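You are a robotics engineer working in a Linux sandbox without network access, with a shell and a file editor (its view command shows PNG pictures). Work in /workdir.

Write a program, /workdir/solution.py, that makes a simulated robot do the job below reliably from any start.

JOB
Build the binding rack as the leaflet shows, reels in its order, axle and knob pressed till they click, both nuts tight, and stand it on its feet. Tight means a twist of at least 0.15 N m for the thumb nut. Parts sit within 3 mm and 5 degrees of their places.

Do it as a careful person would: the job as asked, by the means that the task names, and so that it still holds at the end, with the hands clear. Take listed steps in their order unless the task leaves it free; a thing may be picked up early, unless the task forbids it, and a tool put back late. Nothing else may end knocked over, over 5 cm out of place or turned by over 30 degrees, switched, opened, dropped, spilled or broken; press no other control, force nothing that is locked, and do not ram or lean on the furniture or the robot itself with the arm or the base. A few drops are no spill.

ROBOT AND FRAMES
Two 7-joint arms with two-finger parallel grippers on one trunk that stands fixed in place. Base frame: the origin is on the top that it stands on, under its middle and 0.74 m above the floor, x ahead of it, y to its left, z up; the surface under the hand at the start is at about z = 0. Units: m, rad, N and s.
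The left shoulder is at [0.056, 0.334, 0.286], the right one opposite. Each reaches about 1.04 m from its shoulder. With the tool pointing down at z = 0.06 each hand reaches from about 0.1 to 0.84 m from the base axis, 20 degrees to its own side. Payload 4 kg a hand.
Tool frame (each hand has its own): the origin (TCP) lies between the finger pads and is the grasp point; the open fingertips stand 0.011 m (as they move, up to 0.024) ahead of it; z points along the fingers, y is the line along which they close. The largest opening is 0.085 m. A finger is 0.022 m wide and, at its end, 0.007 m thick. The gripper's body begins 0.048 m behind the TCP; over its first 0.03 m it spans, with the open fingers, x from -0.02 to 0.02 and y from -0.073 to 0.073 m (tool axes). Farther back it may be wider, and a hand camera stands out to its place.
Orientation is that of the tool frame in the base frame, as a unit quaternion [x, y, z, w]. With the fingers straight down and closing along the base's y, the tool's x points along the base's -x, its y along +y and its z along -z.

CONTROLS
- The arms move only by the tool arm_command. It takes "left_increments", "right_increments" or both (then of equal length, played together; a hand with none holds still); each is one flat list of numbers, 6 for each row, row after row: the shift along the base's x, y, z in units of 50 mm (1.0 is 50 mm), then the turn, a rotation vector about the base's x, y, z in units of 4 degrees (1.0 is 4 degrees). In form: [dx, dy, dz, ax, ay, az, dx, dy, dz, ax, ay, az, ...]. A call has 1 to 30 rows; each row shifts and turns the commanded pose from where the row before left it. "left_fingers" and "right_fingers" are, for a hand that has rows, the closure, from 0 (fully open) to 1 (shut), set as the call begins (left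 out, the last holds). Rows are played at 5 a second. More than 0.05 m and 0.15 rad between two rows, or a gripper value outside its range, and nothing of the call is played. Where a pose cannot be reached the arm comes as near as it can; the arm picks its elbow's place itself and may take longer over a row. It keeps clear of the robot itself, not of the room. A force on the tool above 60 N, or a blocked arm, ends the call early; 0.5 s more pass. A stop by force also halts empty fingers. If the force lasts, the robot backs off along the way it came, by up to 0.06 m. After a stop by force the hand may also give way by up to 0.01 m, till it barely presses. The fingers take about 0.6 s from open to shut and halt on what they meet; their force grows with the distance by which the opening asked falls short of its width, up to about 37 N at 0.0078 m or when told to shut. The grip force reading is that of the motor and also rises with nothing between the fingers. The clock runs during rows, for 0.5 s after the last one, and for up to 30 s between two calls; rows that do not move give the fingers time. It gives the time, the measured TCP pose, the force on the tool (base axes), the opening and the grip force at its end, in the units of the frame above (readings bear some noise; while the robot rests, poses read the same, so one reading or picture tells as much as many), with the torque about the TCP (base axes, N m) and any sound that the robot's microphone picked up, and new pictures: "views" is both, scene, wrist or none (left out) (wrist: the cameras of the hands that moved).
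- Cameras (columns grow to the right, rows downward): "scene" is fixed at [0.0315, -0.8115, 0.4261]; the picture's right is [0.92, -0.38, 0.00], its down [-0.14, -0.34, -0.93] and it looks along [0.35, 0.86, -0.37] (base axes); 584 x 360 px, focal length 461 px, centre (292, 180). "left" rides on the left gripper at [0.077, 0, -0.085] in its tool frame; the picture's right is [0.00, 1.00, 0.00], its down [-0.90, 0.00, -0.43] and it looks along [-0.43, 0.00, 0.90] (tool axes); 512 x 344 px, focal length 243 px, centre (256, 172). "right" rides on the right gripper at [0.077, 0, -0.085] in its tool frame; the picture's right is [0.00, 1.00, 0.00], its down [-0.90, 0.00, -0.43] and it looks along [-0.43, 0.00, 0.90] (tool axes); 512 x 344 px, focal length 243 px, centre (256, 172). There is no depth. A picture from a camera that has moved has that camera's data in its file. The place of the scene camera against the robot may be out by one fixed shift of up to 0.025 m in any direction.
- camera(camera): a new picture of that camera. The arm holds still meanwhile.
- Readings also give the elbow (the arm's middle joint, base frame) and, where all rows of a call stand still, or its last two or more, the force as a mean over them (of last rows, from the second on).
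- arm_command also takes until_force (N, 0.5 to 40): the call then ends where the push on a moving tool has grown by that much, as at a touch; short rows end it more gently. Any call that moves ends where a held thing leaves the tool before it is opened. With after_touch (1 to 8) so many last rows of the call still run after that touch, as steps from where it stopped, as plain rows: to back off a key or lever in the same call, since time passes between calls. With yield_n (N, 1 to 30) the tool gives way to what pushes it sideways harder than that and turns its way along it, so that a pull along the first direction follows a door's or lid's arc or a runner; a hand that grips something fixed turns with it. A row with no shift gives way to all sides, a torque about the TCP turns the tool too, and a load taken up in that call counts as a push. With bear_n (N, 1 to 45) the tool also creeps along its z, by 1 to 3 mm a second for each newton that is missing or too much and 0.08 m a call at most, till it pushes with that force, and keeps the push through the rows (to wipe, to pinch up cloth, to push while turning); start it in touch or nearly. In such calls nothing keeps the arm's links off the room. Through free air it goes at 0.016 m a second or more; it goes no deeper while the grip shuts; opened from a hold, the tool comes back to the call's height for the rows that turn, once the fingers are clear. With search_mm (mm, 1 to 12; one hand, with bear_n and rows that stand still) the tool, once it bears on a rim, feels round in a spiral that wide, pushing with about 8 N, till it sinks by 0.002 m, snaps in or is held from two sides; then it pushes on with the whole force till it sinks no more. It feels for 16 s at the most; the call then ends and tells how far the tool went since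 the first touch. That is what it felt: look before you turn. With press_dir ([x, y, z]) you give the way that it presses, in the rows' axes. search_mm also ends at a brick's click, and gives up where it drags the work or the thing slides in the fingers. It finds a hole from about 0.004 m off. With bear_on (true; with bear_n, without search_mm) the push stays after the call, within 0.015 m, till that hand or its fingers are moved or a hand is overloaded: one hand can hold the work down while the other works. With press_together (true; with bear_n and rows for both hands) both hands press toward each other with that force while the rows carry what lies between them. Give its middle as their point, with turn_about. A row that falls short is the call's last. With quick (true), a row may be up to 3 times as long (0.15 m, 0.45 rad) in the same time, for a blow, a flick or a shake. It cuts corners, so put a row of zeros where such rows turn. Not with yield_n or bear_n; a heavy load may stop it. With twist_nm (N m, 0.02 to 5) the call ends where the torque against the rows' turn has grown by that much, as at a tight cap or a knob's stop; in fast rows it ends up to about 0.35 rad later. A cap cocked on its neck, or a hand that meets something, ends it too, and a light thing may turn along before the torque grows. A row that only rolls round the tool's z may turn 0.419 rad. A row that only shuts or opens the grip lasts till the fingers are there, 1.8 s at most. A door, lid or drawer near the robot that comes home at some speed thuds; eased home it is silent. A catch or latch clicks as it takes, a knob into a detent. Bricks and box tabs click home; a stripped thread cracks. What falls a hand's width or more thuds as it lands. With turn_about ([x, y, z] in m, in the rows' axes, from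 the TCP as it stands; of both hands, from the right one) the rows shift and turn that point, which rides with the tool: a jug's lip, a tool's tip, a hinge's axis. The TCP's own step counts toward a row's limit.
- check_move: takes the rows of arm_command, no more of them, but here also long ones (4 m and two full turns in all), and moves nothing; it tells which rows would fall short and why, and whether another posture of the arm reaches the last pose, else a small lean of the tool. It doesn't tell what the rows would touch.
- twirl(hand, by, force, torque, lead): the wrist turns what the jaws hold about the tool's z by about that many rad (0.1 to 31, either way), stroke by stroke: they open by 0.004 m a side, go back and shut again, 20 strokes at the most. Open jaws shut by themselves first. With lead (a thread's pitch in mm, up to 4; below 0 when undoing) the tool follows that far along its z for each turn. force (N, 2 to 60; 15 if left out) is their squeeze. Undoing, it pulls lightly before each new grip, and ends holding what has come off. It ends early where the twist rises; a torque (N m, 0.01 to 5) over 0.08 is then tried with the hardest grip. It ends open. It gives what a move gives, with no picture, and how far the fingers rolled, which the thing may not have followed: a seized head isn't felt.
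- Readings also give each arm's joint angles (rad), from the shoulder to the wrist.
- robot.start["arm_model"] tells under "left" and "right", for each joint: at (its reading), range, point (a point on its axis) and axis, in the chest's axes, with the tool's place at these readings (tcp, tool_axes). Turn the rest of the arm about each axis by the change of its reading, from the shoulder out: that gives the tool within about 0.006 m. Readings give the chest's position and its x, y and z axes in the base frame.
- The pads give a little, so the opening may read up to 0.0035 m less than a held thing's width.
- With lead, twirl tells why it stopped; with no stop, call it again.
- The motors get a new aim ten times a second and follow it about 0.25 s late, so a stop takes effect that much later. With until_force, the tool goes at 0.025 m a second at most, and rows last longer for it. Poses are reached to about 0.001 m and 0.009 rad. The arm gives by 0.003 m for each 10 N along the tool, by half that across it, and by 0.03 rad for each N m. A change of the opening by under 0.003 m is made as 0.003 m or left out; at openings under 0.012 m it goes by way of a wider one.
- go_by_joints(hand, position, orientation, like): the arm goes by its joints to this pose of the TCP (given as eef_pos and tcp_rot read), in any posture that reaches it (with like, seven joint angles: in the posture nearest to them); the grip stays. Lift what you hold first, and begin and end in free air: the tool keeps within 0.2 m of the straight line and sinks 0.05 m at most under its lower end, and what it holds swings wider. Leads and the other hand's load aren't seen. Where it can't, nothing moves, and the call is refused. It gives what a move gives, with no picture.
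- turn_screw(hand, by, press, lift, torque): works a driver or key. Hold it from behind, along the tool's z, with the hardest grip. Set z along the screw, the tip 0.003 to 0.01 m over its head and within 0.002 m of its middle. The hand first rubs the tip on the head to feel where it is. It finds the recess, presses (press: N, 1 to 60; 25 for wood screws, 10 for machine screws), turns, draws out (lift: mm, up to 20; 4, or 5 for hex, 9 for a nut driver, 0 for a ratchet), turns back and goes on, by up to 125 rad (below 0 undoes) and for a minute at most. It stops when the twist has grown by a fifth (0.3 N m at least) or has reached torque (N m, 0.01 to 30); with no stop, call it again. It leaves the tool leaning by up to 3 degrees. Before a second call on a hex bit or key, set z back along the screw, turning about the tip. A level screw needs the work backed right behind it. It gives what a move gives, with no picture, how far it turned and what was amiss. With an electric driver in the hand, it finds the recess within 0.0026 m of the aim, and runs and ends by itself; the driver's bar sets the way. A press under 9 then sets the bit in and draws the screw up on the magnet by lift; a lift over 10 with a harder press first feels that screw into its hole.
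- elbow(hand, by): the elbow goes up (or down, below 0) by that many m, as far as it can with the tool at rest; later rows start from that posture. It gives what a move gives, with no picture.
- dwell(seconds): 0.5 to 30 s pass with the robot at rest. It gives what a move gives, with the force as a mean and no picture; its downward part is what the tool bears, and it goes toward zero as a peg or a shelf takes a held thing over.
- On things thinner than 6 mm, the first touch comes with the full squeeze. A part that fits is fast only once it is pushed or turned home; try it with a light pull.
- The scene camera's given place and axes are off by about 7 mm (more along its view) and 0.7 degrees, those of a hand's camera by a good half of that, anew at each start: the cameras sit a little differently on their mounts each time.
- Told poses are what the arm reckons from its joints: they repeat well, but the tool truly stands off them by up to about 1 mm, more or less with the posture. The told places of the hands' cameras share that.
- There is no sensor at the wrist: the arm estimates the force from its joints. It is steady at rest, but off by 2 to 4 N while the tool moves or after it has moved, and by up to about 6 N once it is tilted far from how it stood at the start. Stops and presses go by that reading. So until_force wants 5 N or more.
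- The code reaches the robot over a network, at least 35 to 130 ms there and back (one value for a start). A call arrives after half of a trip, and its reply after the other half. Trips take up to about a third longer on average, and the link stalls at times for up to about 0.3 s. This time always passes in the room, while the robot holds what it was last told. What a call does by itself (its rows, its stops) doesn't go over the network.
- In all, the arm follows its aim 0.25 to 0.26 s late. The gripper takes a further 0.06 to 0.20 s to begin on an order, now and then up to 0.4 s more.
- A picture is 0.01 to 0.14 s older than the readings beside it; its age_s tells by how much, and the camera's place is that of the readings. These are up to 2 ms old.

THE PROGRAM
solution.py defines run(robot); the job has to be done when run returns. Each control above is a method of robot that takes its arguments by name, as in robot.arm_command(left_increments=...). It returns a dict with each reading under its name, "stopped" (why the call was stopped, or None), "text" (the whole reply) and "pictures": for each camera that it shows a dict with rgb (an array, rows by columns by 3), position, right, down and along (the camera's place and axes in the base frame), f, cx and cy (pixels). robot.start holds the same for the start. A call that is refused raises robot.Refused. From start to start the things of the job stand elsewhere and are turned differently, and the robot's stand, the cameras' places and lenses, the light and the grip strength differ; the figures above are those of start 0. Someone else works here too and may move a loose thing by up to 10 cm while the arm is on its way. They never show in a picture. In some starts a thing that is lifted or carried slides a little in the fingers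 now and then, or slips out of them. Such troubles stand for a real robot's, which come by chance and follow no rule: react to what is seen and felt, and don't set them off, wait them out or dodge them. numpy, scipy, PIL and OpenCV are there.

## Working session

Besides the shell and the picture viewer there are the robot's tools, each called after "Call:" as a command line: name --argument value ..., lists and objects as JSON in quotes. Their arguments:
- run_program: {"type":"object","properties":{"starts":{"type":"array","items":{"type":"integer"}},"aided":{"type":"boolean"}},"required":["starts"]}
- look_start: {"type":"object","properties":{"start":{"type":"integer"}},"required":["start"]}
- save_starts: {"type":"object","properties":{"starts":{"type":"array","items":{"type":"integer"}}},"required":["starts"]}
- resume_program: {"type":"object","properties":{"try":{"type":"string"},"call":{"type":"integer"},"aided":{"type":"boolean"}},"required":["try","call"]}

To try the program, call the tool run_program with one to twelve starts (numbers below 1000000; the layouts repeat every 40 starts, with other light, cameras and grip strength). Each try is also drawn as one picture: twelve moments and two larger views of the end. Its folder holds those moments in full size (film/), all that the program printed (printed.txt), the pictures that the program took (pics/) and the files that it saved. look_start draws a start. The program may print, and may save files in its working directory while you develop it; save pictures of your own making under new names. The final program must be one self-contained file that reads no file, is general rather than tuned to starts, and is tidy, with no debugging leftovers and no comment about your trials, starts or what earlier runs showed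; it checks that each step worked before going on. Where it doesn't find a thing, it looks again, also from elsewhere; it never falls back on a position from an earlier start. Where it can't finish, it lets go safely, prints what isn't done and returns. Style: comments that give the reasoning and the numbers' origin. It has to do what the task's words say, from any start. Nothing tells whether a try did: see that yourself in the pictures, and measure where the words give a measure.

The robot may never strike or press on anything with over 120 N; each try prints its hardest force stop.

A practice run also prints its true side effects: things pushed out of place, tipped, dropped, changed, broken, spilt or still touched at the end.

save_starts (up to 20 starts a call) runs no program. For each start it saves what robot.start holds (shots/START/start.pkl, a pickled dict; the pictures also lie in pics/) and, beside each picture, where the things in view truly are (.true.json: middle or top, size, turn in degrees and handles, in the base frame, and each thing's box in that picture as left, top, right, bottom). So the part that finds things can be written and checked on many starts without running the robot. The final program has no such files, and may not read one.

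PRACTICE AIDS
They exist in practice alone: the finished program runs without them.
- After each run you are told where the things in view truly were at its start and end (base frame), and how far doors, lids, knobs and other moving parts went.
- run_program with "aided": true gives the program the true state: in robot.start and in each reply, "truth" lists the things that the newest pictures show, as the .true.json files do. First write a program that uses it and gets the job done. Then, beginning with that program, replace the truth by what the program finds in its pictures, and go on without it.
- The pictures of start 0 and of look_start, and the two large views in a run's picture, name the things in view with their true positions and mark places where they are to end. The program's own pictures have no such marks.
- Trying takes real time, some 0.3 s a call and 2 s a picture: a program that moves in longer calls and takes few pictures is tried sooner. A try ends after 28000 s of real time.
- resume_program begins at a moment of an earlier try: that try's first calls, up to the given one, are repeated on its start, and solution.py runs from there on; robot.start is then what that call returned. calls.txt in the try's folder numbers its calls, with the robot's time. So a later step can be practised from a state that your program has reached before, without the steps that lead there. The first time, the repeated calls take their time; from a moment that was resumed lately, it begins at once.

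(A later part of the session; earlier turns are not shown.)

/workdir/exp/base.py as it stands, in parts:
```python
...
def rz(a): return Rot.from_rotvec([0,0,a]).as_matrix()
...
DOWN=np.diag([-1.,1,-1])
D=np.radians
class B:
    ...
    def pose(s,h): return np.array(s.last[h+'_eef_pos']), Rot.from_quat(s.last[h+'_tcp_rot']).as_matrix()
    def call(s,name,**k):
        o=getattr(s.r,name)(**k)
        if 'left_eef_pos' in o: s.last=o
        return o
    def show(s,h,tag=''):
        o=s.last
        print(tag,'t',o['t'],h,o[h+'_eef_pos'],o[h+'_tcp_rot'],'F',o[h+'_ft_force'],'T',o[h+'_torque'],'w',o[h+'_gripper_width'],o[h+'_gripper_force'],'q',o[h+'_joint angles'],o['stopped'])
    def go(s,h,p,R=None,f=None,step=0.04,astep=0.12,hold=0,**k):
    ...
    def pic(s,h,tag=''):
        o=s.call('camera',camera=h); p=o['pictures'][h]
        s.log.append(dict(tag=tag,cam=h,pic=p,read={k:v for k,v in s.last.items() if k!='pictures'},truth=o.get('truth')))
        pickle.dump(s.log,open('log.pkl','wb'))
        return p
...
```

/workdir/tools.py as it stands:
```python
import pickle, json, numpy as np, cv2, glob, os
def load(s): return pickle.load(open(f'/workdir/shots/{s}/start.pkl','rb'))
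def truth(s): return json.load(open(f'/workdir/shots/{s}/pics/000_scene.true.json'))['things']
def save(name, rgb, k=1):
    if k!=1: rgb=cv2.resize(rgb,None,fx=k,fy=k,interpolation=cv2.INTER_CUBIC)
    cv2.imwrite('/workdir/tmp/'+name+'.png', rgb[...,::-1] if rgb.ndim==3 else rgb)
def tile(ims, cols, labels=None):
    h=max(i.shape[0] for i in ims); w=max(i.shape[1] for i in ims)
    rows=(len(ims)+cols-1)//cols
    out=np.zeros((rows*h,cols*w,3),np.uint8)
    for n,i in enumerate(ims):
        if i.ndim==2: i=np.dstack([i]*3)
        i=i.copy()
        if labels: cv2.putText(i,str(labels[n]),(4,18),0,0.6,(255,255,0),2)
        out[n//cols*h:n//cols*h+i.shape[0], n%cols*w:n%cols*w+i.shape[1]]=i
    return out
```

View /workdir/tmp/b.png

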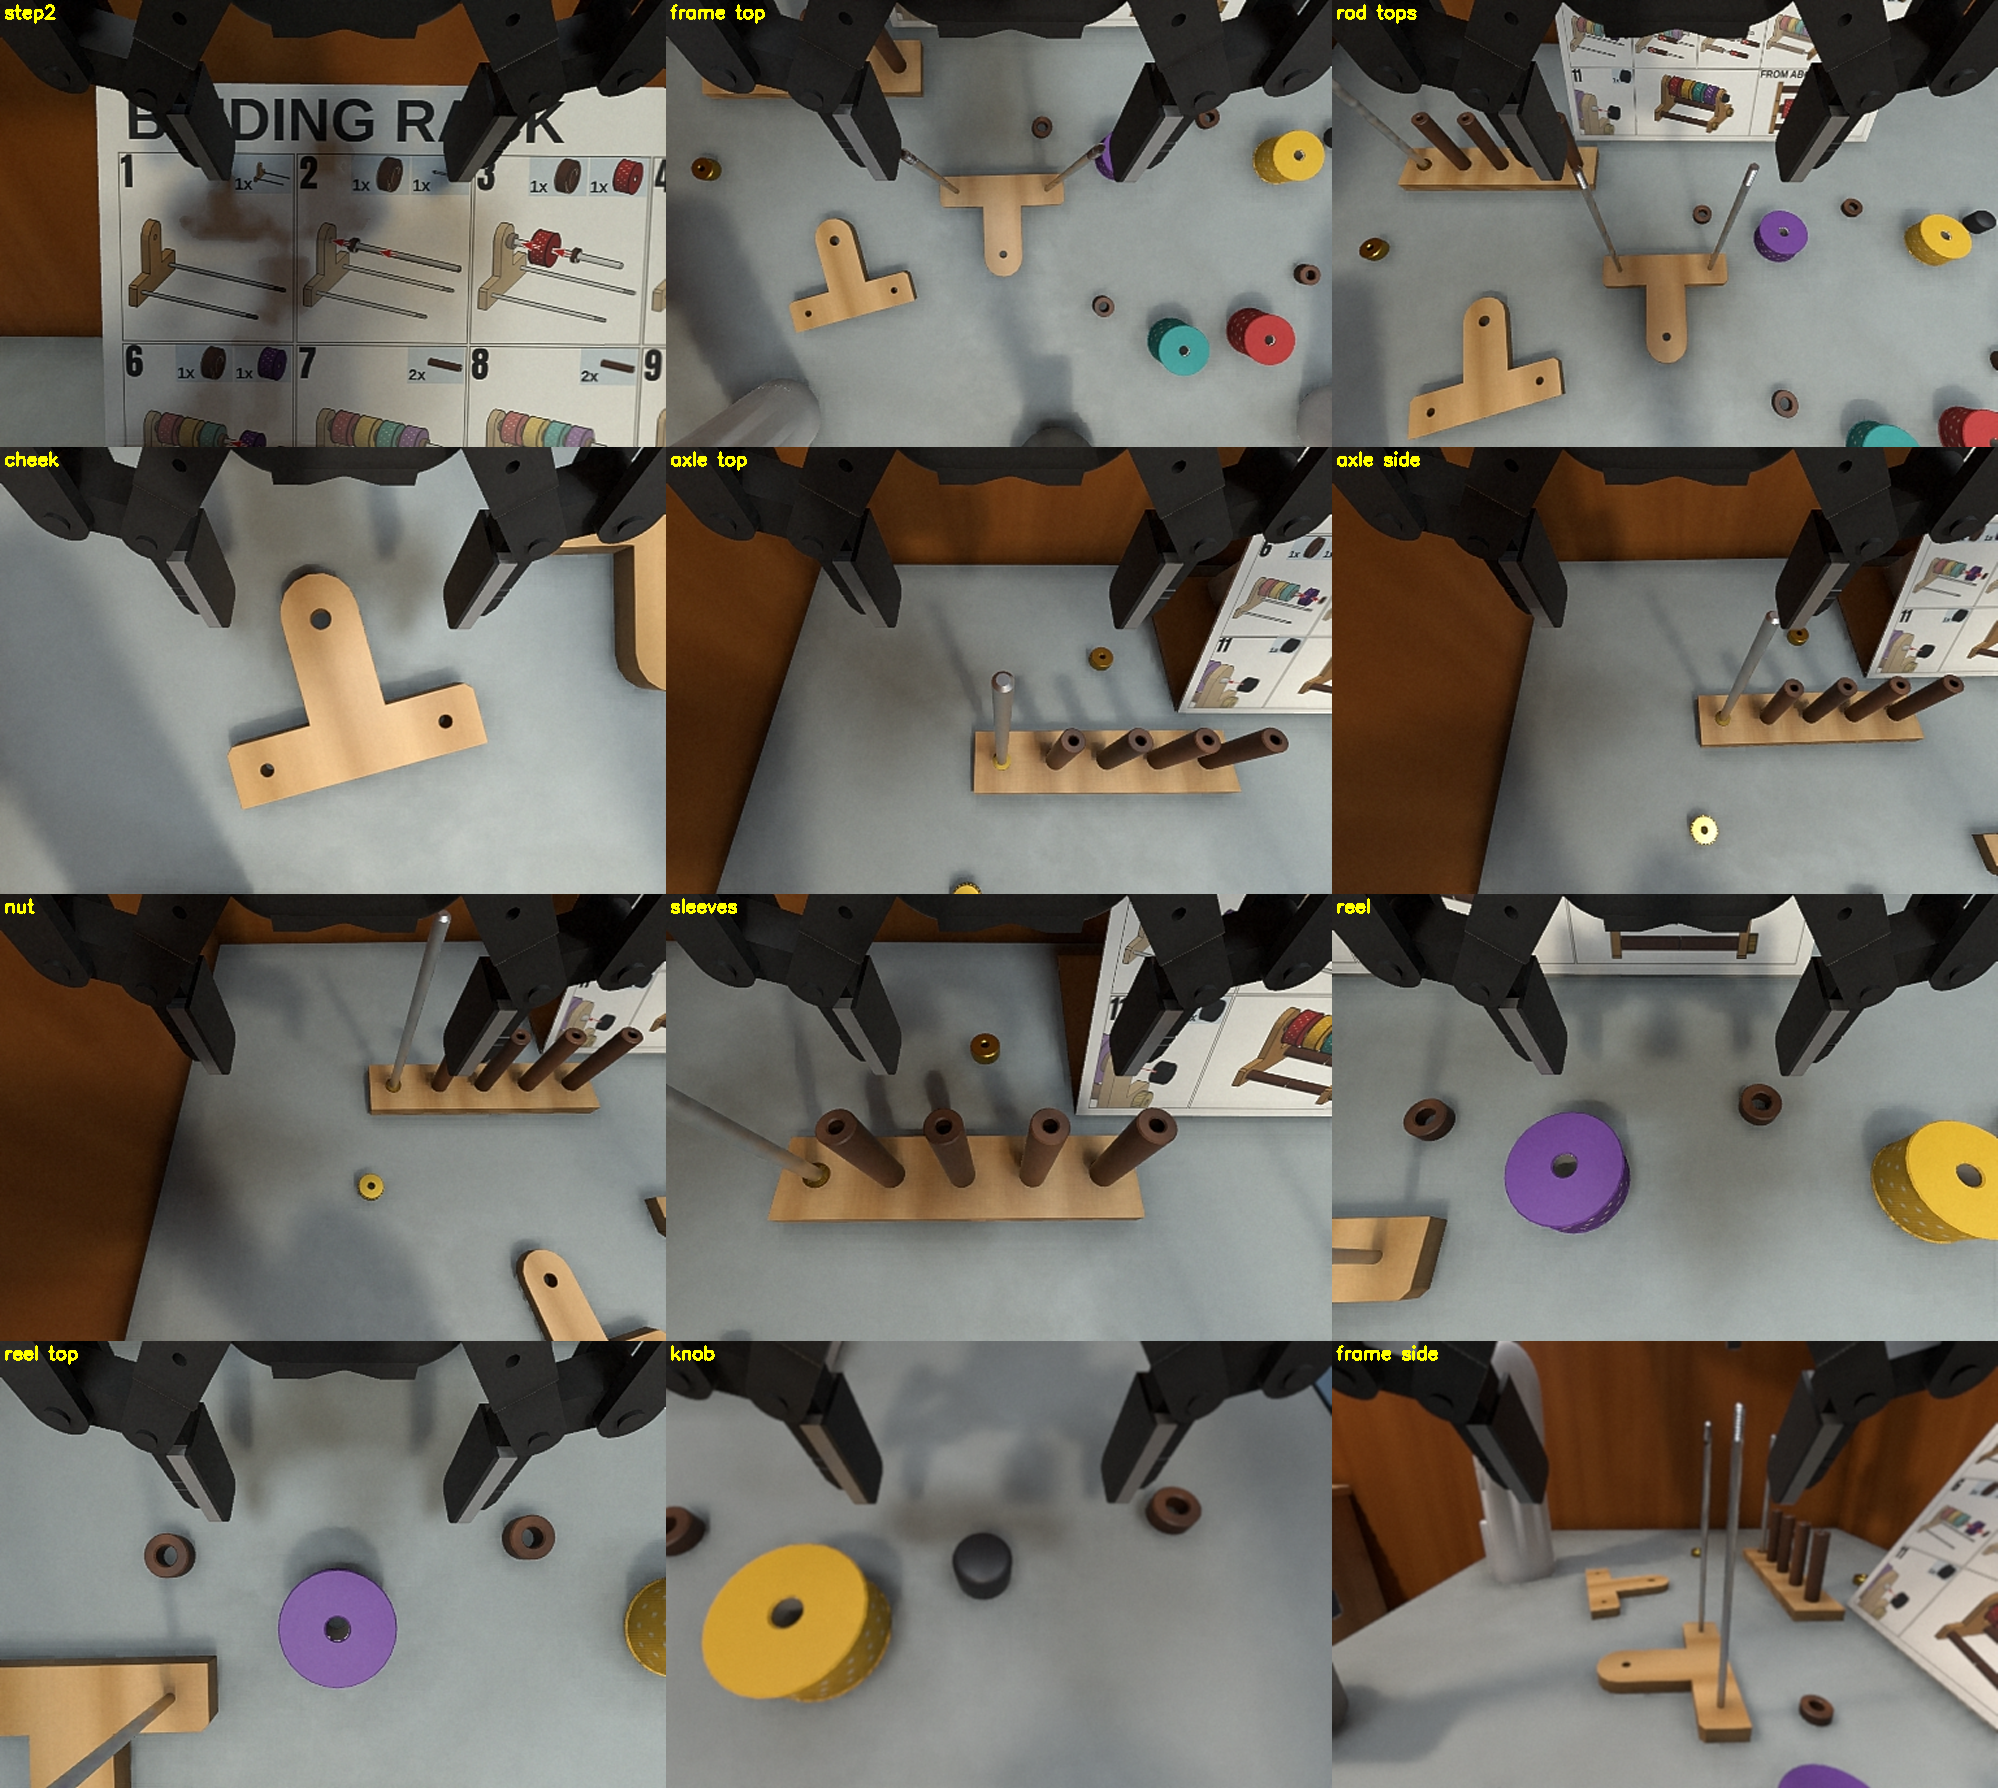

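View /workdir/runs/005_start0/film.png

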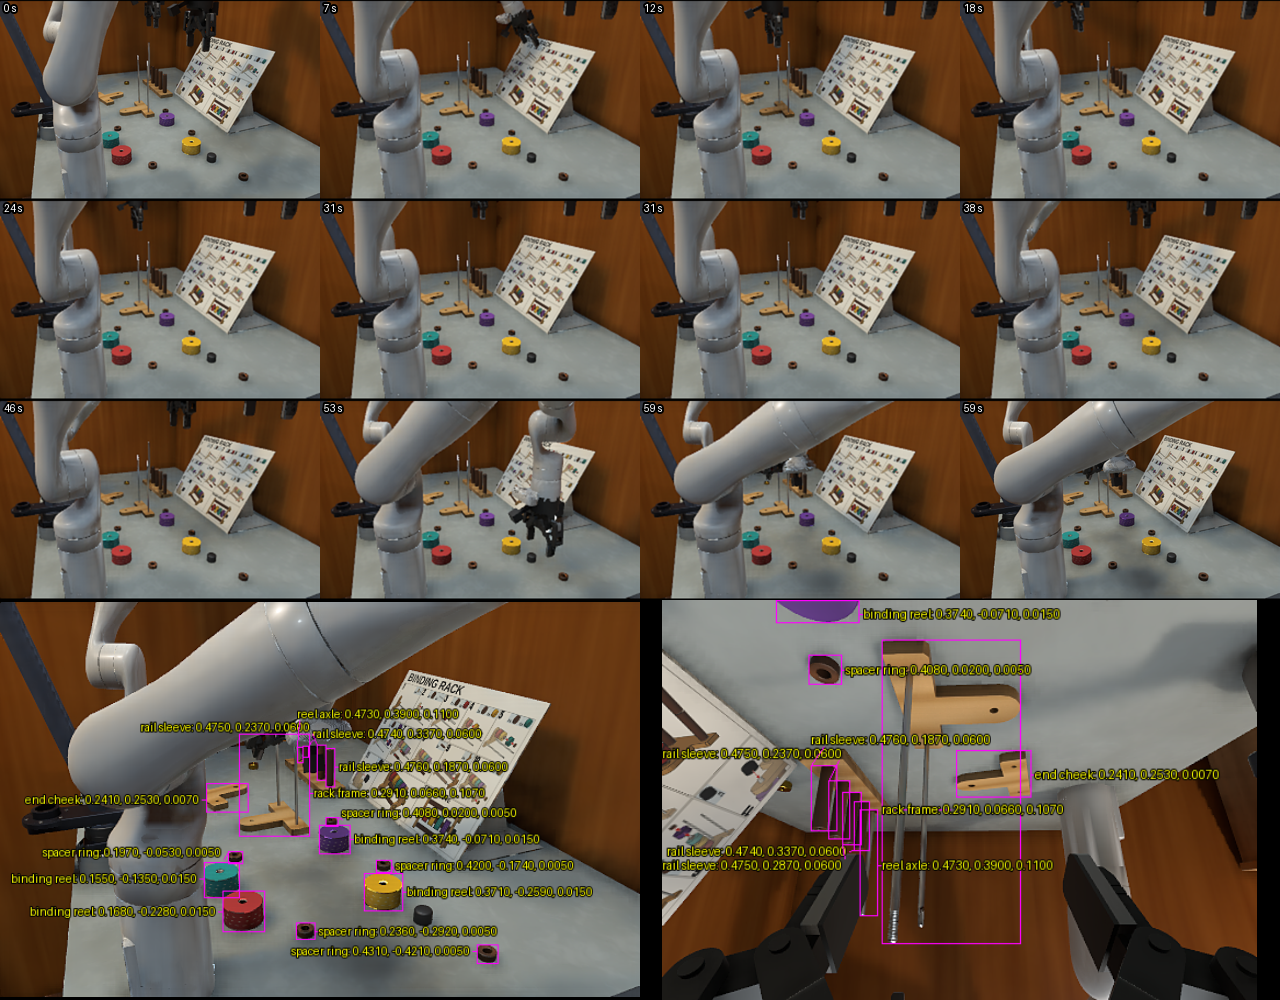

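```bash
cd /workdir; cat >> tools.py <<'E'
def ray(p,u,v): return p['along']+p['right']*(u-p['cx'])/p['f']+p['down']*(v-p['cy'])/p['f']
def onz(p,u,v,z): r=ray(p,u,v); return p['position']+r*(z-p['position'][2])/r[2]
def proj(p,X):
    d=np.asarray(X)-p['position']; z=d@p['along']
    return np.stack([p['cx']+p['f']*(d@p['right'])/z,p['cy']+p['f']*(d@p['down'])/z],-1)
def plane(p,o,a,b,w,h,res,grid=0.01):
    U,V=np.meshgrid(np.arange(-w/2,w/2,res),np.arange(h/2,-h/2,-res))
    X=np.asarray(o)+U[...,None]*np.asarray(a)+V[...,None]*np.asarray(b)
    uv=proj(p,X).astype(np.float32)
    im=cv2.remap(p['rgb'],uv[...,0],uv[...,1],cv2.INTER_CUBIC)
    if grid:
        ov=im.copy()
        for k in range(-30,31):
            c=(0,255,0) if k==0 else (0,255,255)
            x=int(round((k*grid+w/2)/res)); y=int(round((k*grid+h/2)/res))
            cv2.line(ov,(x,0),(x,im.shape[0]),c,1); cv2.line(ov,(0,y),(im.shape[1],y),c,1)
        im=cv2.addWeighted(im,0.75,ov,0.25,0)
    return im
E
python3 -c "
from tools import *
L={l['tag']:l['pic'] for l in pickle.load(open('runs/005_start0/log.pkl','rb'))}
def top(t,c,yaw,w,h,res):
    a=np.radians(yaw); return plane(L[t],c,[np.cos(a),np.sin(a),0],[-np.sin(a),np.cos(a),0],w,h,res)
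ims=[top('cheek',[0.241,0.253,0.014],-74,0.16,0.14,0.0002),top('frame top',[0.291,0.066,0.014],92,0.16,0.14,0.0002)]
a=tile(ims,2)
ims=[top('reel top',[0.374,-0.071,0.03],-90,0.08,0.08,0.0002),top('reel top',[0.408,0.02,0.01],-90,0.04,0.04,0.0001),top('sleeves',[0.475,0.287,0.103],-90,0.04,0.04,0.0001),top('axle top',[0.473,0.39,0.217],-90,0.04,0.04,0.0001),
plane(L['axle side'],[0.473,0.39,0.02],[0,-1,0],[0,0,1],0.06,0.06,0.00015), top('axle top',[0.473,0.39,0.018],-90,0.04,0.04,0.0001),top('nut',[0.355,0.445,0.01],-90,0.08,0.08,0.0002),plane(L['frame side'],[0.329,0.011,0.2],[1,0,0],[0,0,1],0.06,0.06,0.00015)]
save('a',np.vstack([a,tile(ims,4)]))
"
```

```text
(no output)
```

View /workdir/tmp/a.png

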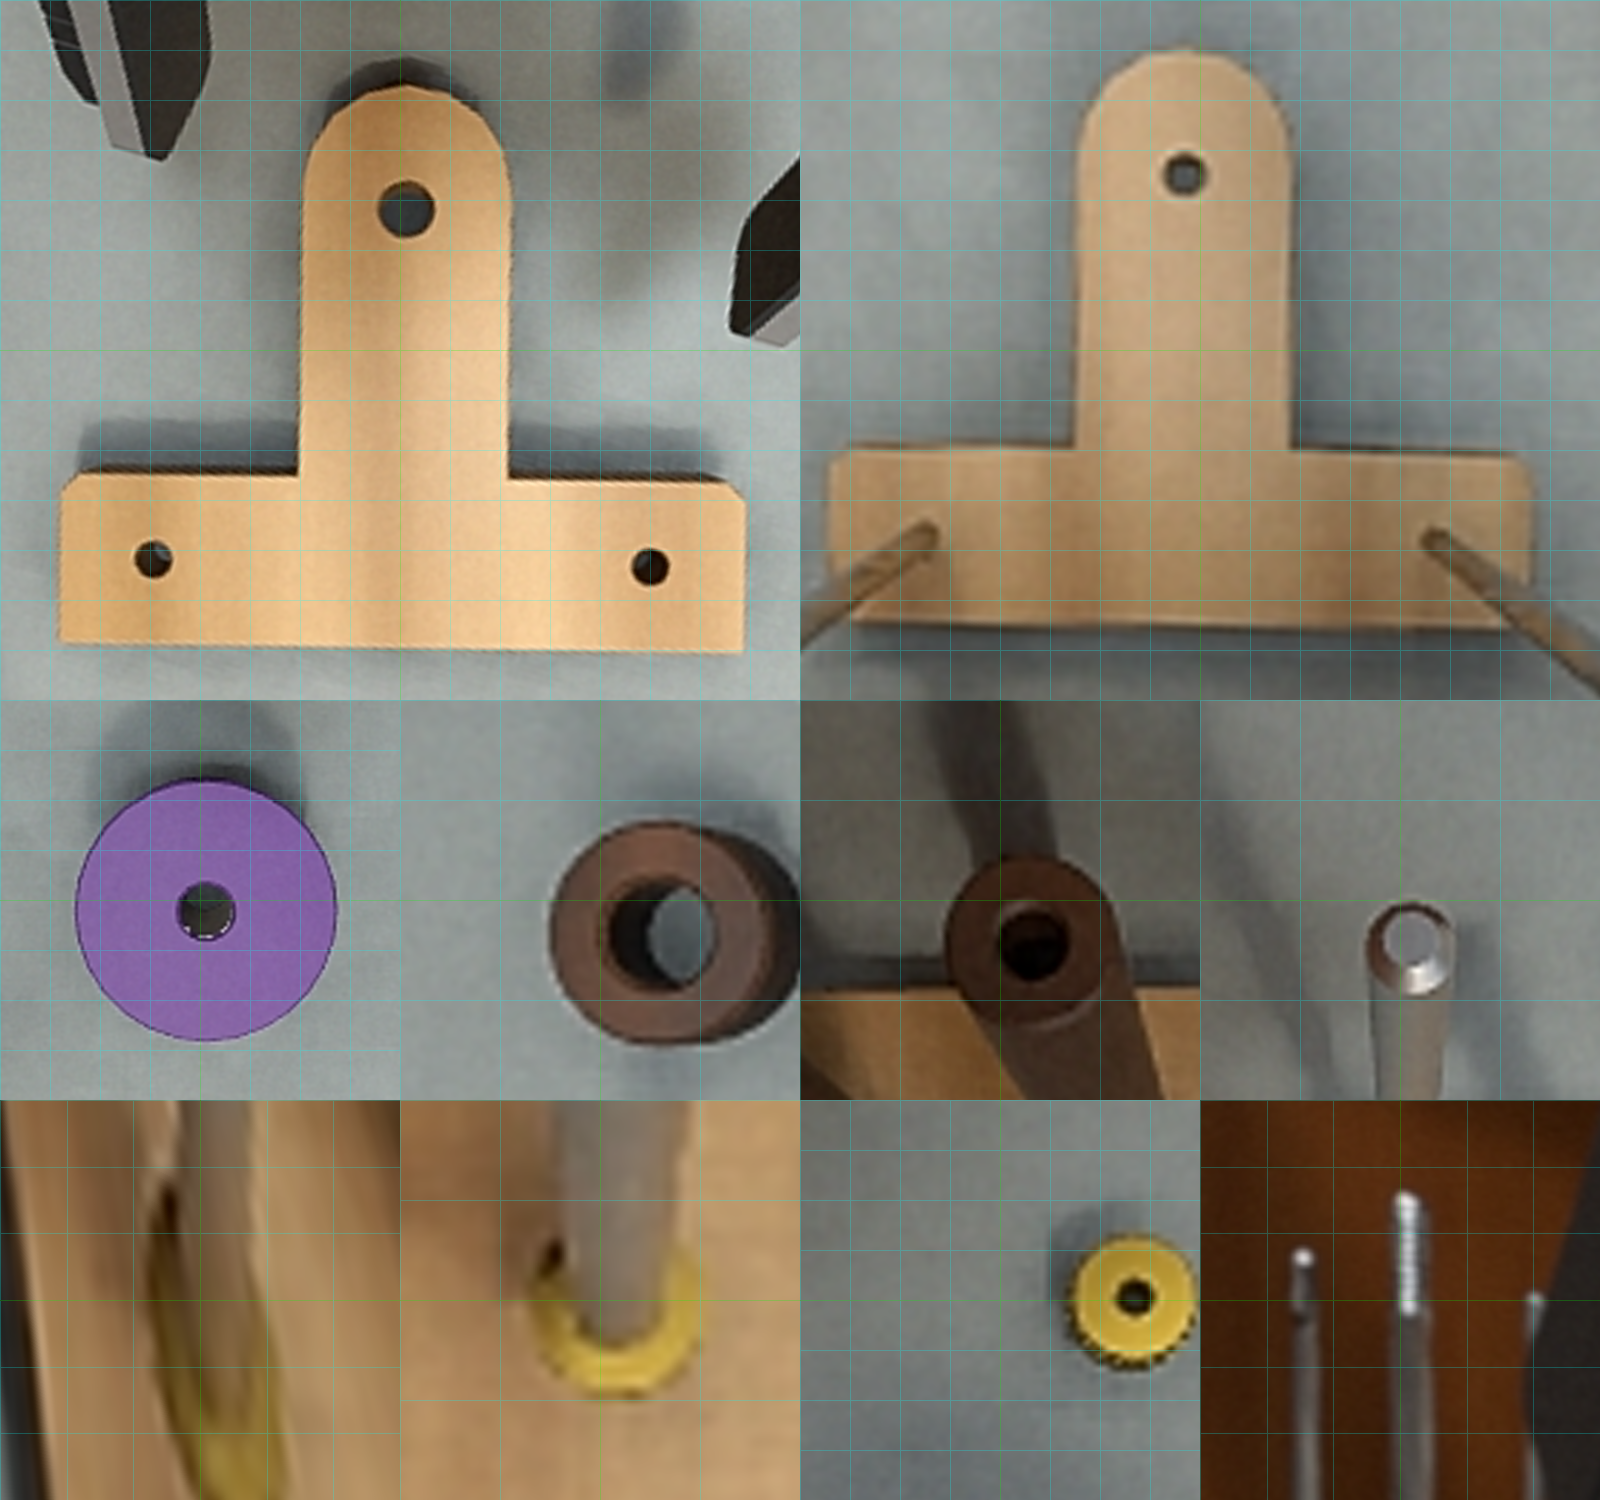

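```bash
cd /workdir; cat >> exp/base.py <<'E'
    def brief(s,o):
        keep=[l for l in o['text'].split('\n') if not l.startswith(('left_','right_','chest','t:','left joints','right joints'))]
        print('   TEXT',keep, {k:v for k,v in o.items() if not k.startswith(('left','right','chest','text','truth','pictures'))})
    def still(s,h,n=2,f=None,**k):
        k[h+'_increments']=[0.]*6*n
        if f is not None: k[h+'_fingers']=f
        return s.call('arm_command',**k)
    def truth(s,name):
        o=s.call('camera',camera='scene')
        return [(t['centre'],t['yaw'],t['tilt'],t['foot_top_z']) for t in o['truth'] if name in t['name']]
def W(w): return float(np.clip(1-w/0.085,0,1))
E
cat > exp/e3.py <<'E'
def run(robot):
    b=B(robot)
    for h in ('left','right'):
        o=b.call('elbow',hand=h,by=0.2); b.show(h,'elbow'); b.brief(o); print(o[h+'_elbow'])
    b.go('right',[0.35,-0.35,0.35]); b.show('right')
    h='left'
    b.go(h,[0.473,0.39,0.28],DOWN,f=W(0.04)); b.show(h)
    b.go(h,[0.473,0.39,0.195],DOWN,hold=1); b.show(h); b.pic(h,'pre')
    o=b.still(h,1,f=1); b.show(h,'grip'); b.brief(o); b.pic(h,'grip')
    o=b.go(h,[0.473,0.39,0.23],DOWN,step=0.01,hold=3); b.show(h,'lift'); b.brief(o)
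    b.go(h,[0.473,0.39,0.45],DOWN); b.pic(h,'held')
    R=rz(D(0))@DOWN
    b.go(h,[0.258,0.0648,0.45],R); b.show(h)
    b.go(h,[0.258,0.0648,0.215],R,hold=2); b.show(h); b.pic(h,'over'); print(b.truth('axle'))
    o=b.go(h,[0.258,0.0648,0.19],R,step=0.005,until_force=6); b.show(h,'touch'); b.brief(o); print(b.truth('axle'))
    o=b.still(h,3,bear_n=30,search_mm=4); b.show(h,'search'); b.brief(o); print(b.truth('axle'),b.truth('frame')); b.pic(h,'in')
    o=b.still(h,10,bear_n=45); b.show(h,'bear'); b.brief(o); print(b.truth('axle'))
    o=b.still(h,1,f=W(0.04))
    b.go(h,[0.258,0.0648,0.30],R); b.pic(h,'done'); print(b.truth('axle'),b.truth('frame'))
    b.go(h,[0.35,0.33,0.35],DOWN)
    h='right'
    for (x,y,z,w) in ((0.42,-0.174,0.026,0.05),(0.374,-0.071,0.03,0.085)):
        a=b.truth('axle')[0][0]
        b.go(h,[x,y,0.30],DOWN,f=W(w)); b.go(h,[x,y,z+0.02],DOWN); 
        if w<0.06:
            o=b.go(h,[x,y,0.0],DOWN,step=0.004,until_force=6); b.show(h,'table'); b.brief(o)
            p=b.pose(h)[0]; b.go(h,[x,y,p[2]+0.005],DOWN)
        else: b.go(h,[x,y,z],DOWN)
        o=b.still(h,1,f=1); b.show(h,'grip'); b.brief(o)
        b.go(h,[x,y,0.30],DOWN); b.pic(h,'held')
        b.go(h,[a[0],a[1],0.30],DOWN); b.pic(h,'over')
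        b.go(h,[a[0],a[1],0.255],DOWN,hold=1); b.pic(h,'over')
        o=b.go(h,[a[0],a[1],0.18],DOWN,step=0.005,until_force=5); b.show(h,'thread'); b.brief(o)
        if o['stopped']:
            o=b.still(h,3,bear_n=8,search_mm=4); b.show(h,'search'); b.brief(o)
            p=b.pose(h)[0]
            o=b.go(h,[p[0],p[1],0.18],DOWN,step=0.005,until_force=5); b.show(h,'thread'); b.brief(o)
        b.pic(h,'on')
        o=b.still(h,5,f=W(w)); b.brief(o)
        b.go(h,[a[0],a[1],0.30],DOWN); b.pic(h,'after'); print(b.truth('ring'),b.truth('reel'))
E
cat exp/base.py exp/e3.py > solution.py
```

```text
(no output)
```

Call:
run_program --starts '[0]' --aided true

```text
start 0: the program ran to its end; ended at 82 s after 66 calls; force stops 0; side effects: none; picture: runs/006_start0/film.png
truly, at the start (base frame, m): rack frame middle [0.291, 0.066, 0.107], turned 92.0 degrees; spacer ring middle [0.42, -0.174, 0.005], turned 16.0 degrees; binding reel middle [0.168, -0.228, 0.015], turned 67.0 degrees; spacer ring middle [0.197, -0.053, 0.005], turned 90.0 degrees; binding reel middle [0.371, -0.259, 0.015], turned -16.0 degrees; spacer ring middle [0.431, -0.421, 0.005], turned 173.0 degrees; binding reel middle [0.155, -0.135, 0.015], turned 23.0 degrees; spacer ring middle [0.408, 0.02, 0.005], turned -145.0 degrees; binding reel middle [0.374, -0.071, 0.015], turned 26.0 degrees; spacer ring middle [0.236, -0.292, 0.005], turned -77.0 degrees; rail sleeve middle [0.474, 0.337, 0.06], turned -89.0 degrees; rail sleeve middle [0.475, 0.287, 0.06], turned -89.0 degrees; rail sleeve middle [0.475, 0.237, 0.06], turned -89.0 degrees; rail sleeve middle [0.476, 0.187, 0.06], turned -89.0 degrees; end cheek middle [0.241, 0.253, 0.007], turned -74.0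 degrees; reel axle middle [0.473, 0.39, 0.11], turned -89.0 degrees
truly, at the end (base frame, m): rack frame middle [0.292, 0.06, 0.107], turned 94.0 degrees; spacer ring middle [0.259, 0.057, 0.022], turned 45.0 degrees; binding reel middle [0.168, -0.228, 0.015], turned 67.0 degrees; spacer ring middle [0.197, -0.053, 0.005], turned 90.0 degrees; binding reel middle [0.371, -0.259, 0.015], turned -16.0 degrees; spacer ring middle [0.431, -0.421, 0.005], turned 173.0 degrees; binding reel middle [0.155, -0.135, 0.015], turned 23.0 degrees; spacer ring middle [0.408, 0.02, 0.005], turned -145.0 degrees; binding reel middle [0.26, 0.057, 0.042], turned 25.0 degrees; spacer ring middle [0.236, -0.292, 0.005], turned -77.0 degrees; rail sleeve middle [0.474, 0.337, 0.06], turned -89.0 degrees; rail sleeve middle [0.475, 0.287, 0.06], turned -89.0 degrees; rail sleeve middle [0.475, 0.237, 0.06], turned -89.0 degrees; rail sleeve middle [0.476, 0.187, 0.06], turned -89.0 degrees; end cheek middle [0.241, 0.253, 0.007], turned -74.0 degrees; reel axle middle [0.26, 0.058, 0.108], turned -87.0 degrees
he force on the tool changed by as much as was asked; the commanded pose now lies on the row's line, as far along as the tool got"] {'stopped': "stopped in row 8 (right hand): the force on the tool changed by as much as was asked; the commanded pose now lies on the row's line, as far along as the tool got", 't': 48.2, 'stopped in row 8 (right hand)': "the force on the tool changed by as much as was asked; the commanded pose now lies on the row's line, as far along as the tool got"}
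grip t 50.1 right [0.4198, -0.1741, 0.026] [0.0, 1.0, -0.001, -0.004] F [1.0, 0.0, 0.2] T [-0.1, 0.22, 0.03] w 0.0223 37.4 q [-0.183, 0.899, -0.908, 2.011, 1.037, 0.798, 1.778] None
   TEXT [] {'stopped': None, 't': 50.1}
thread t 59.4 right [0.2602, 0.057, 0.1796] [-0.001, 1.0, -0.001, -0.001] F [0.6, 0.5, 2.7] T [-0.1, 0.15, 0.09] w 0.0223 36.6 q [0.436, 0.684, -1.065, 1.714, 0.651, 1.147, 1.454] None
   TEXT [] {'stopped': None, 't': 59.4}
   TEXT ['heard: thud'] {'stopped': None, 't': 61.5, 'heard': 'thud'}
[([0.26, 0.058, 0.022], 44.0, 0, [0.017, 0.027]), ([0.197, -0.053, 0.005], 90.0, 0, [0.0, 0.01]), ([0.431, -0.421, 0.005], 173.0, 0, [0.0, 0.01]), ([0.408, 0.02, 0.005], -145.0, 0, [0.0, 0.01]), ([0.236, -0.292, 0.005], -77.0, 0, [0.0, 0.01])] [([0.168, -0.228, 0.015], 67.0, 0, [0.0, 0.03]), ([0.371, -0.259, 0.015], -16.0, 0, [0.0, 0.03]), ([0.155, -0.135, 0.015], 23.0, 0, [0.0, 0.03]), ([0.374, -0.071, 0.015], 26.0, 0, [0.0, 0.03]), ([0.26, 0.058, 0.108], -87.0, 0, [0.002, 0.215])]
grip t 69.8 right [0.3741, -0.0707, 0.0299] [-0.002, 1.0, -0.001, -0.002] F [-0.1, 0.0, 2.0] T [-0.04, 0.06, 0.04] w 0.0557 37.2 q [0.126, 0.883, -0.869, 1.962, 0.976, 0.794, 1.571] None
   TEXT [] {'stopped': None, 't': 69.8}
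thread t 78.4 right [0.259, 0.0578, 0.1797] [0.003, 1.0, 0.0, -0.004] F [-0.1, -0.1, 2.3] T [0.0, -0.08, 0.18] w 0.0557 36.9 q [0.442, 0.677, -1.049, 1.71, 0.632, 1.14, 1.461] None
   TEXT [] {'stopped': None, 't': 78.4}
   TEXT ['heard: thud'] {'stopped': None, 't': 80.5, 'heard': 'thud'}
[([0.259, 0.057, 0.022], 45.0, 0, [0.017, 0.027]), ([0.197, -0.053, 0.005], 90.0, 0, [0.0, 0.01]), ([0.431, -0.421, 0.005], 173.0, 0, [0.0, 0.01]), ([0.408, 0.02, 0.005], -145.0, 0, [0.0, 0.01]), ([0.236, -0.292, 0.005], -77.0, 0, [0.0, 0.01])] [([0.168, -0.228, 0.015], 67.0, 0, [0.0, 0.03]), ([0.371, -0.259, 0.015], -16.0, 0, [0.0, 0.03]), ([0.155, -0.135, 0.015], 23.0, 0, [0.0, 0.03]), ([0.26, 0.057, 0.042], 25.0, 0, [0.027, 0.057]), ([0.26, 0.058, 0.108], -87.0, 0, [0.002, 0.215])]
```

```bash
cd /workdir; cat $(ls -d runs/* | tail -1)/printed.txt | cut -c1-700
```

```text
elbow t 2.3 left [0.4568, 0.2942, 0.3098] [-0.001, 1.0, 0.0, 0.0] F [-0.1, 0.6, -0.3] T [-0.01, -0.02, 0.03] w 0.0851 0.1 q [-0.311, 0.265, -0.518, 1.58, 0.133, 1.332, 2.916] None
   TEXT ['left hand out of reach, approached as far as the arm can: row 1'] {'stopped': None, 't': 2.3}
[0.1599, 0.3691, 0.6929]
elbow t 3.5 right [0.431, -0.1593, 0.2913] [-0.001, 1.0, 0.0, 0.0] F [0.1, 0.6, 0.6] T [-0.23, -0.05, -0.01] w 0.0851 0.1 q [0.005, 0.312, -0.571, 1.592, 0.173, 1.29, 2.541] None
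   TEXT ['right hand out of reach, approached as far as the arm can: row 1'] {'stopped': None, 't': 3.5}
[0.1862, -0.336, 0.6871]
 t 7.1 right [0.3498, -0.3508, 0.3506] [-0.001, 1.0, 0.001, 0.001] F [1.6, 0.4, 0.7] T [-0.22, 0.23, 0.04] w 0.0851 0.1 q [-1.318, 0.555, -1.92, 1.742, 0.518, 1.602, 2.505] None
 t 8.3 left [0.4733, 0.3901, 0.2803] [0.001, 1.0, -0.001, 0.002] F [0.4, 0.7, 0.2] T [-0.11, 0.15, -0.02] w 0.04 0.1 q [-0.641, 0.363, -0.688, 1.588, 0.237, 1.271, 3.058] None
 t 9.7 left [0.4727, 0.3894, 0.1947] [0.0, 1.0, 0.0, -0.003] F [1.0, 0.4, -0.1] T [-0.08, 0.31, -0.01] w 0.04 0.1 q [-0.677, 0.497, -0.773, 1.754, 0.393, 1.056, 2.909] None
grip t 10.9 left [0.4727, 0.3895, 0.1948] [0.0, 1.0, 0.0, -0.002] F [1.0, 0.5, 0.0] T [-0.09, 0.29, -0.01] w 0.0099 36.9 q [-0.677, 0.496, -0.771, 1.754, 0.393, 1.056, 2.909] None
   TEXT [] {'stopped': None, 't': 10.9}
lift t 13.0 left [0.4727, 0.3899, 0.2301] [0.0, 1.0, 0.0, -0.002] F [0.0, 1.0, -2.5] T [-0.11, 0.13, -0.08] w 0.0099 37.0 q [-0.702, 0.454, -0.799, 1.689, 0.351, 1.154, 2.948] None
   TEXT [] {'stopped': None, 't': 13.0}
 t 17.8 left [0.2583, 0.0639, 0.4498] [0.0, 1.0, -0.001, 0.001] F [0.6, 0.6, -0.5] T [-0.08, 0.21, -0.06] w 0.0099 36.6 q [-0.026, 0.155, -1.141, 1.325, 0.145, 1.749, 2.058] None
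 t 20.0 left [0.2591, 0.065, 0.2146] [-0.001, 1.0, 0.002, 0.0] F [0.2, 0.5, -0.7] T [-0.08, 0.17, 0.11] w 0.0099 36.4 q [0.094, 0.337, -1.052, 1.969, 0.342, 1.031, 1.836] None
[([0.26, 0.065, 0.13], -89.0, 0, [0.023, 0.237])]
STOP stopped in row 4 (left hand): the force on the tool changed by as much as was asked; the commanded pose now lies on the row's line, as far along as the tool got
touch t 21.6 left [0.2593, 0.0649, 0.2052] [-0.002, 1.0, 0.002, 0.0] F [0.4, 1.6, 0.6] T [-0.22, 0.24, 0.02] w 0.0099 36.9 q [0.11, 0.351, -1.038, 1.99, 0.361, 1.002, 1.817] stopped in row 4 (left hand): the force on the tool changed by as much as was asked; the commanded pose now lies on the row's line, as far along as the tool got
   TEXT ["stopped in row 4 (left hand): the force on the tool changed by as much as was asked; the commanded pose now lies on the row's line, as far along as the tool got"] {'stopped': "stopped in row 4 (left hand): the force on the tool changed by as much as was asked; the commanded pose now lies on the row's line, as far along as the tool got", 't': 21.6, 'stopped in row 4 (left hand)': "the force on the tool changed by as much as was asked; the commanded pose now lies on the row's line, as far along as the tool got"}
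[([0.26, 0.065, 0.121], -89.0, 0, [0.014, 0.227])]
search t 31.9 left [0.2591, 0.0586, 0.1915] [-0.001, 1.0, 0.004, 0.002] F [-0.2, 0.9, 0.2] T [-0.17, 0.02, 0.04] w 0.0099 37.0 q [0.171, 0.387, -1.005, 1.998, 0.403, 0.976, 1.763] stopped in row 3 (left hand): it sank and bears again, or is held from two sides; the commanded pose is now the measured one
   TEXT ['the left tool went since the first touch: [-0.0003, -0.0058, -0.0137]', 'heard: snap', 'stopped in row 3 (left hand): it sank and bears again, or is held from two sides; the commanded pose is now the measured one'] {'stopped': 'stopped in row 3 (left hand): it sank and bears again, or is held from two sides; the commanded pose is now the measured one', 't': 31.9, 'the left tool went since the first touch': [-0.0003, -0.0058, -0.0137], 'heard': 'snap', 'stopped in row 3 (left hand)': 'it sank and bears again, or is held from two sides; the commanded pose is now the measured one'}
[([0.26, 0.059, 0.108], -87.0, 0, [0.002, 0.215])] [([0.293, 0.061, 0.108], 94.0, 0, [0.0, 0.215])]
bear t 34.8 left [0.2606, 0.0579, 0.1662] [-0.001, 1.0, 0.004, 0.006] F [-0.4, 9.5, 44.2] T [-0.08, 0.22, 0.14] w 0.0099 36.9 q [0.222, 0.429, -0.956, 2.042, 0.468, 0.902, 1.7] None
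   TEXT [] {'stopped': None, 't': 34.8}
[([0.26, 0.058, 0.108], -87.0, 0, [0.002, 0.215])]
[([0.26, 0.058, 0.108], -87.0, 0, [0.002, 0.215])] [([0.293, 0.06, 0.107], 94.0, 0, [0.0, 0.215])]
STOP stopped in row 8 (right hand): the force on the tool changed by as much as was asked; the commanded pose now lies on the row's line, as far along as the tool got
table t 48.2 right [0.4197, -0.1737, 0.0211] [0.0, 1.0, 0.001, 0.002] F [1.1, 0.3, 2.0] T [0.0, 0.3, 0.01] w 0.0499 0.0 q [-0.176, 0.901, -0.892, 2.025, 1.066, 0.771, 1.752] stopped in row 8 (right hand): the force on the tool changed by as much as was asked; the commanded pose now lies on the row's line, as far along as the tool got
   TEXT ["stopped in row 8 (right hand): the force on the tool changed by as much as was asked; the commanded pose now lies on the row's line, as far along as the tool got"] {'stopped': "stopped in row 8 (right hand): the force on the tool changed by as much as was asked; the commanded pose now lies on the row's line, as far along as the tool got", 't': 48.2, 'stopped in row 8 (right hand)': "the force on the tool changed by as much as was asked; the commanded pose now lies on the row's line, as far along as the tool got"}
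grip t 50.1 right [0.4198, -0.1741, 0.026] [0.0, 1.0, -0.001, -0.004] F [1.0, 0.0, 0.2] T [-0.1, 0.22, 0.03] w 0.0223 37.4 q [-0.183, 0.899, -0.908, 2.011, 1.037, 0.798, 1.778] None
   TEXT [] {'stopped': None, 't': 50.1}
thread t 59.4 right [0.2602, 0.057, 0.1796] [-0.001, 1.0, -0.001, -0.001] F [0.6, 0.5, 2.7] T [-0.1, 0.15, 0.09] w 0.0223 36.6 q [0.436, 0.684, -1.065, 1.714, 0.651, 1.147, 1.454] None
   TEXT [] {'stopped': None, 't': 59.4}
   TEXT ['heard: thud'] {'stopped': None, 't': 61.5, 'heard': 'thud'}
[([0.26, 0.058, 0.022], 44.0, 0, [0.017, 0.027]), ([0.197, -0.053, 0.005], 90.0, 0, [0.0, 0.01]), ([0.431, -0.421, 0.005], 173.0, 0, [0.0, 0.01]), ([0.408, 0.02, 0.005], -145.0, 0, [0.0, 0.01]), ([0.236, -0.292, 0.005], -77.0, 0, [0.0, 0.01])] [([0.168, -0.228, 0.015], 67.0, 0, [0.0, 0.03]), ([0.371, -0.259, 0.015], -16.0, 0, [0.0, 0.03]), ([0.155, -0.135, 0.015], 23.0, 0, [0.0, 0.03]), ([0.374, -0.071, 0.015], 26.0, 0, [0.0, 0.03]), ([0.26, 0.058, 0.108], -87.0, 0, [0.002, 0.215])]
grip t 69.8 right [0.3741, -0.0707, 0.0299] [-0.002, 1.0, -0.001, -0.002] F [-0.1, 0.0, 2.0] T [-0.04, 0.06, 0.04] w 0.0557 37.2 q [0.126, 0.883, -0.869, 1.962, 0.976, 0.794, 1.571] None
   TEXT [] {'stopped': None, 't': 69.8}
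thread t 78.4 right [0.259, 0.0578, 0.1797] [0.003, 1.0, 0.0, -0.004] F [-0.1, -0.1, 2.3] T [0.0, -0.08, 0.18] w 0.0557 36.9 q [0.442, 0.677, -1.049, 1.71, 0.632, 1.14, 1.461] None
   TEXT [] {'stopped': None, 't': 78.4}
   TEXT ['heard: thud'] {'stopped': None, 't': 80.5, 'heard': 'thud'}
[([0.259, 0.057, 0.022], 45.0, 0, [0.017, 0.027]), ([0.197, -0.053, 0.005], 90.0, 0, [0.0, 0.01]), ([0.431, -0.421, 0.005], 173.0, 0, [0.0, 0.01]), ([0.408, 0.02, 0.005], -145.0, 0, [0.0, 0.01]), ([0.236, -0.292, 0.005], -77.0, 0, [0.0, 0.01])] [([0.168, -0.228, 0.015], 67.0, 0, [0.0, 0.03]), ([0.371, -0.259, 0.015], -16.0, 0, [0.0, 0.03]), ([0.155, -0.135, 0.015], 23.0, 0, [0.0, 0.03]), ([0.26, 0.057, 0.042], 25.0, 0, [0.027, 0.057]), ([0.26, 0.058, 0.108], -87.0, 0, [0.002, 0.215])]
```

```bash
cd /workdir; python3 -c "
from tools import *
ims=[];lab=[]
for s in (1,5,10,12,13,17,7,22,9,6,14,26):
    d=load(s); out=None
    for c in ('scene','right','left'):
        p=d['pictures'][c]
        im=plane(p,[0.35,0.05,0],[0,-1,0],[1,0,0],1.7,1.2,0.0028,0)
        if c!='scene':
            q=dict(p); m=np.full_like(p['rgb'],255); m[205:,:185]=0; m[205:,325:]=0; m[305:]=0; q['rgb']=m
            mk=plane(q,[0.35,0.05,0],[0,-1,0],[1,0,0],1.7,1.2,0.0028,0)>200
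            if d['pictures']['scene']['position'][2]<0.9: out=np.where(mk,im,out)
        else: out=im
    out=np.ascontiguousarray(out)
    for y in np.arange(-0.8,0.9,0.2): cv2.line(out,(int((0.9-y)/0.0028),0),(int((0.9-y)/0.0028),500),(0,255,0) if abs(y)<.01 else (0,140,140),1)
    for x in np.arange(-0.2,0.9,0.2): cv2.line(out,(0,int((0.95-x)/0.0028)),(700,int((0.95-x)/0.0028)),(0,255,0) if abs(x)<.01 else (0,140,140),1)
    ims.append(out); lab.append(s)
save('a',tile(ims,3,lab))
for s in range(28):
    t=truth(s)
    near=[(x['name'][-4:],x['centre'][:2]) for x in t if min(np.hypot(x['centre'][0]-a,x['centre'][1]-b) for a,b in ((0,0),(0.06,0.33),(0.06,-0.33)))<0.15 or x['centre'][0]<0.1 or x['centre'][1]<-0.5]
    print(s,near)
"
```

```text
0 [('reel', [0.168, -0.228])]
1 [('ring', [-0.019, -0.086]), ('ring', [0.077, 0.03]), ('reel', [0.041, -0.227]), ('ring', [0.07, -0.156])]
2 [('ring', [0.127, -0.198])]
3 [('reel', [0.117, -0.063]), ('ring', [0.158, -0.254])]
4 [('ring', [0.101, -0.006])]
5 [('reel', [0.153, -0.281]), ('ring', [0.301, -0.526])]
6 [('rame', [0.196, 0.331])]
7 [('ring', [0.125, 0.079]), ('reel', [0.094, 0.006]), ('ring', [0.032, -0.106]), ('reel', [0.121, -0.21])]
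8 [('reel', [0.09, -0.217])]
9 [('ring', [0.158, -0.292])]
10 [('reel', [0.466, -0.562]), ('reel', [0.336, -0.502]), ('reel', [0.214, -0.526]), ('heek', [0.084, 0.174])]
11 [('ring', [0.176, -0.345])]
12 [('reel', [0.112, -0.018]), ('heek', [0.203, 0.302])]
13 [('ring', [0.136, -0.242]), ('reel', [0.218, -0.561]), ('reel', [0.019, -0.433]), ('ring', [0.4, -0.506])]
14 []
15 []
16 [('reel', [0.098, -0.185])]
17 [('ring', [0.295, -0.558]), ('ring', [0.191, -0.283]), ('heek', [0.066, 0.183])]
18 []
19 [('reel', [0.09, -0.114])]
20 [('knob', [0.151, -0.298])]
21 [('reel', [0.124, 0.067])]
22 [('reel', [0.197, -0.378]), ('reel', [0.027, -0.207]), ('reel', [0.109, -0.045])]
23 [('reel', [0.124, -0.215])]
24 []
25 [('reel', [0.117, -0.08])]
26 [('reel', [0.191, -0.303])]
27 [('ring', [0.096, 0.027]), ('reel', [0.092, -0.154])]
```

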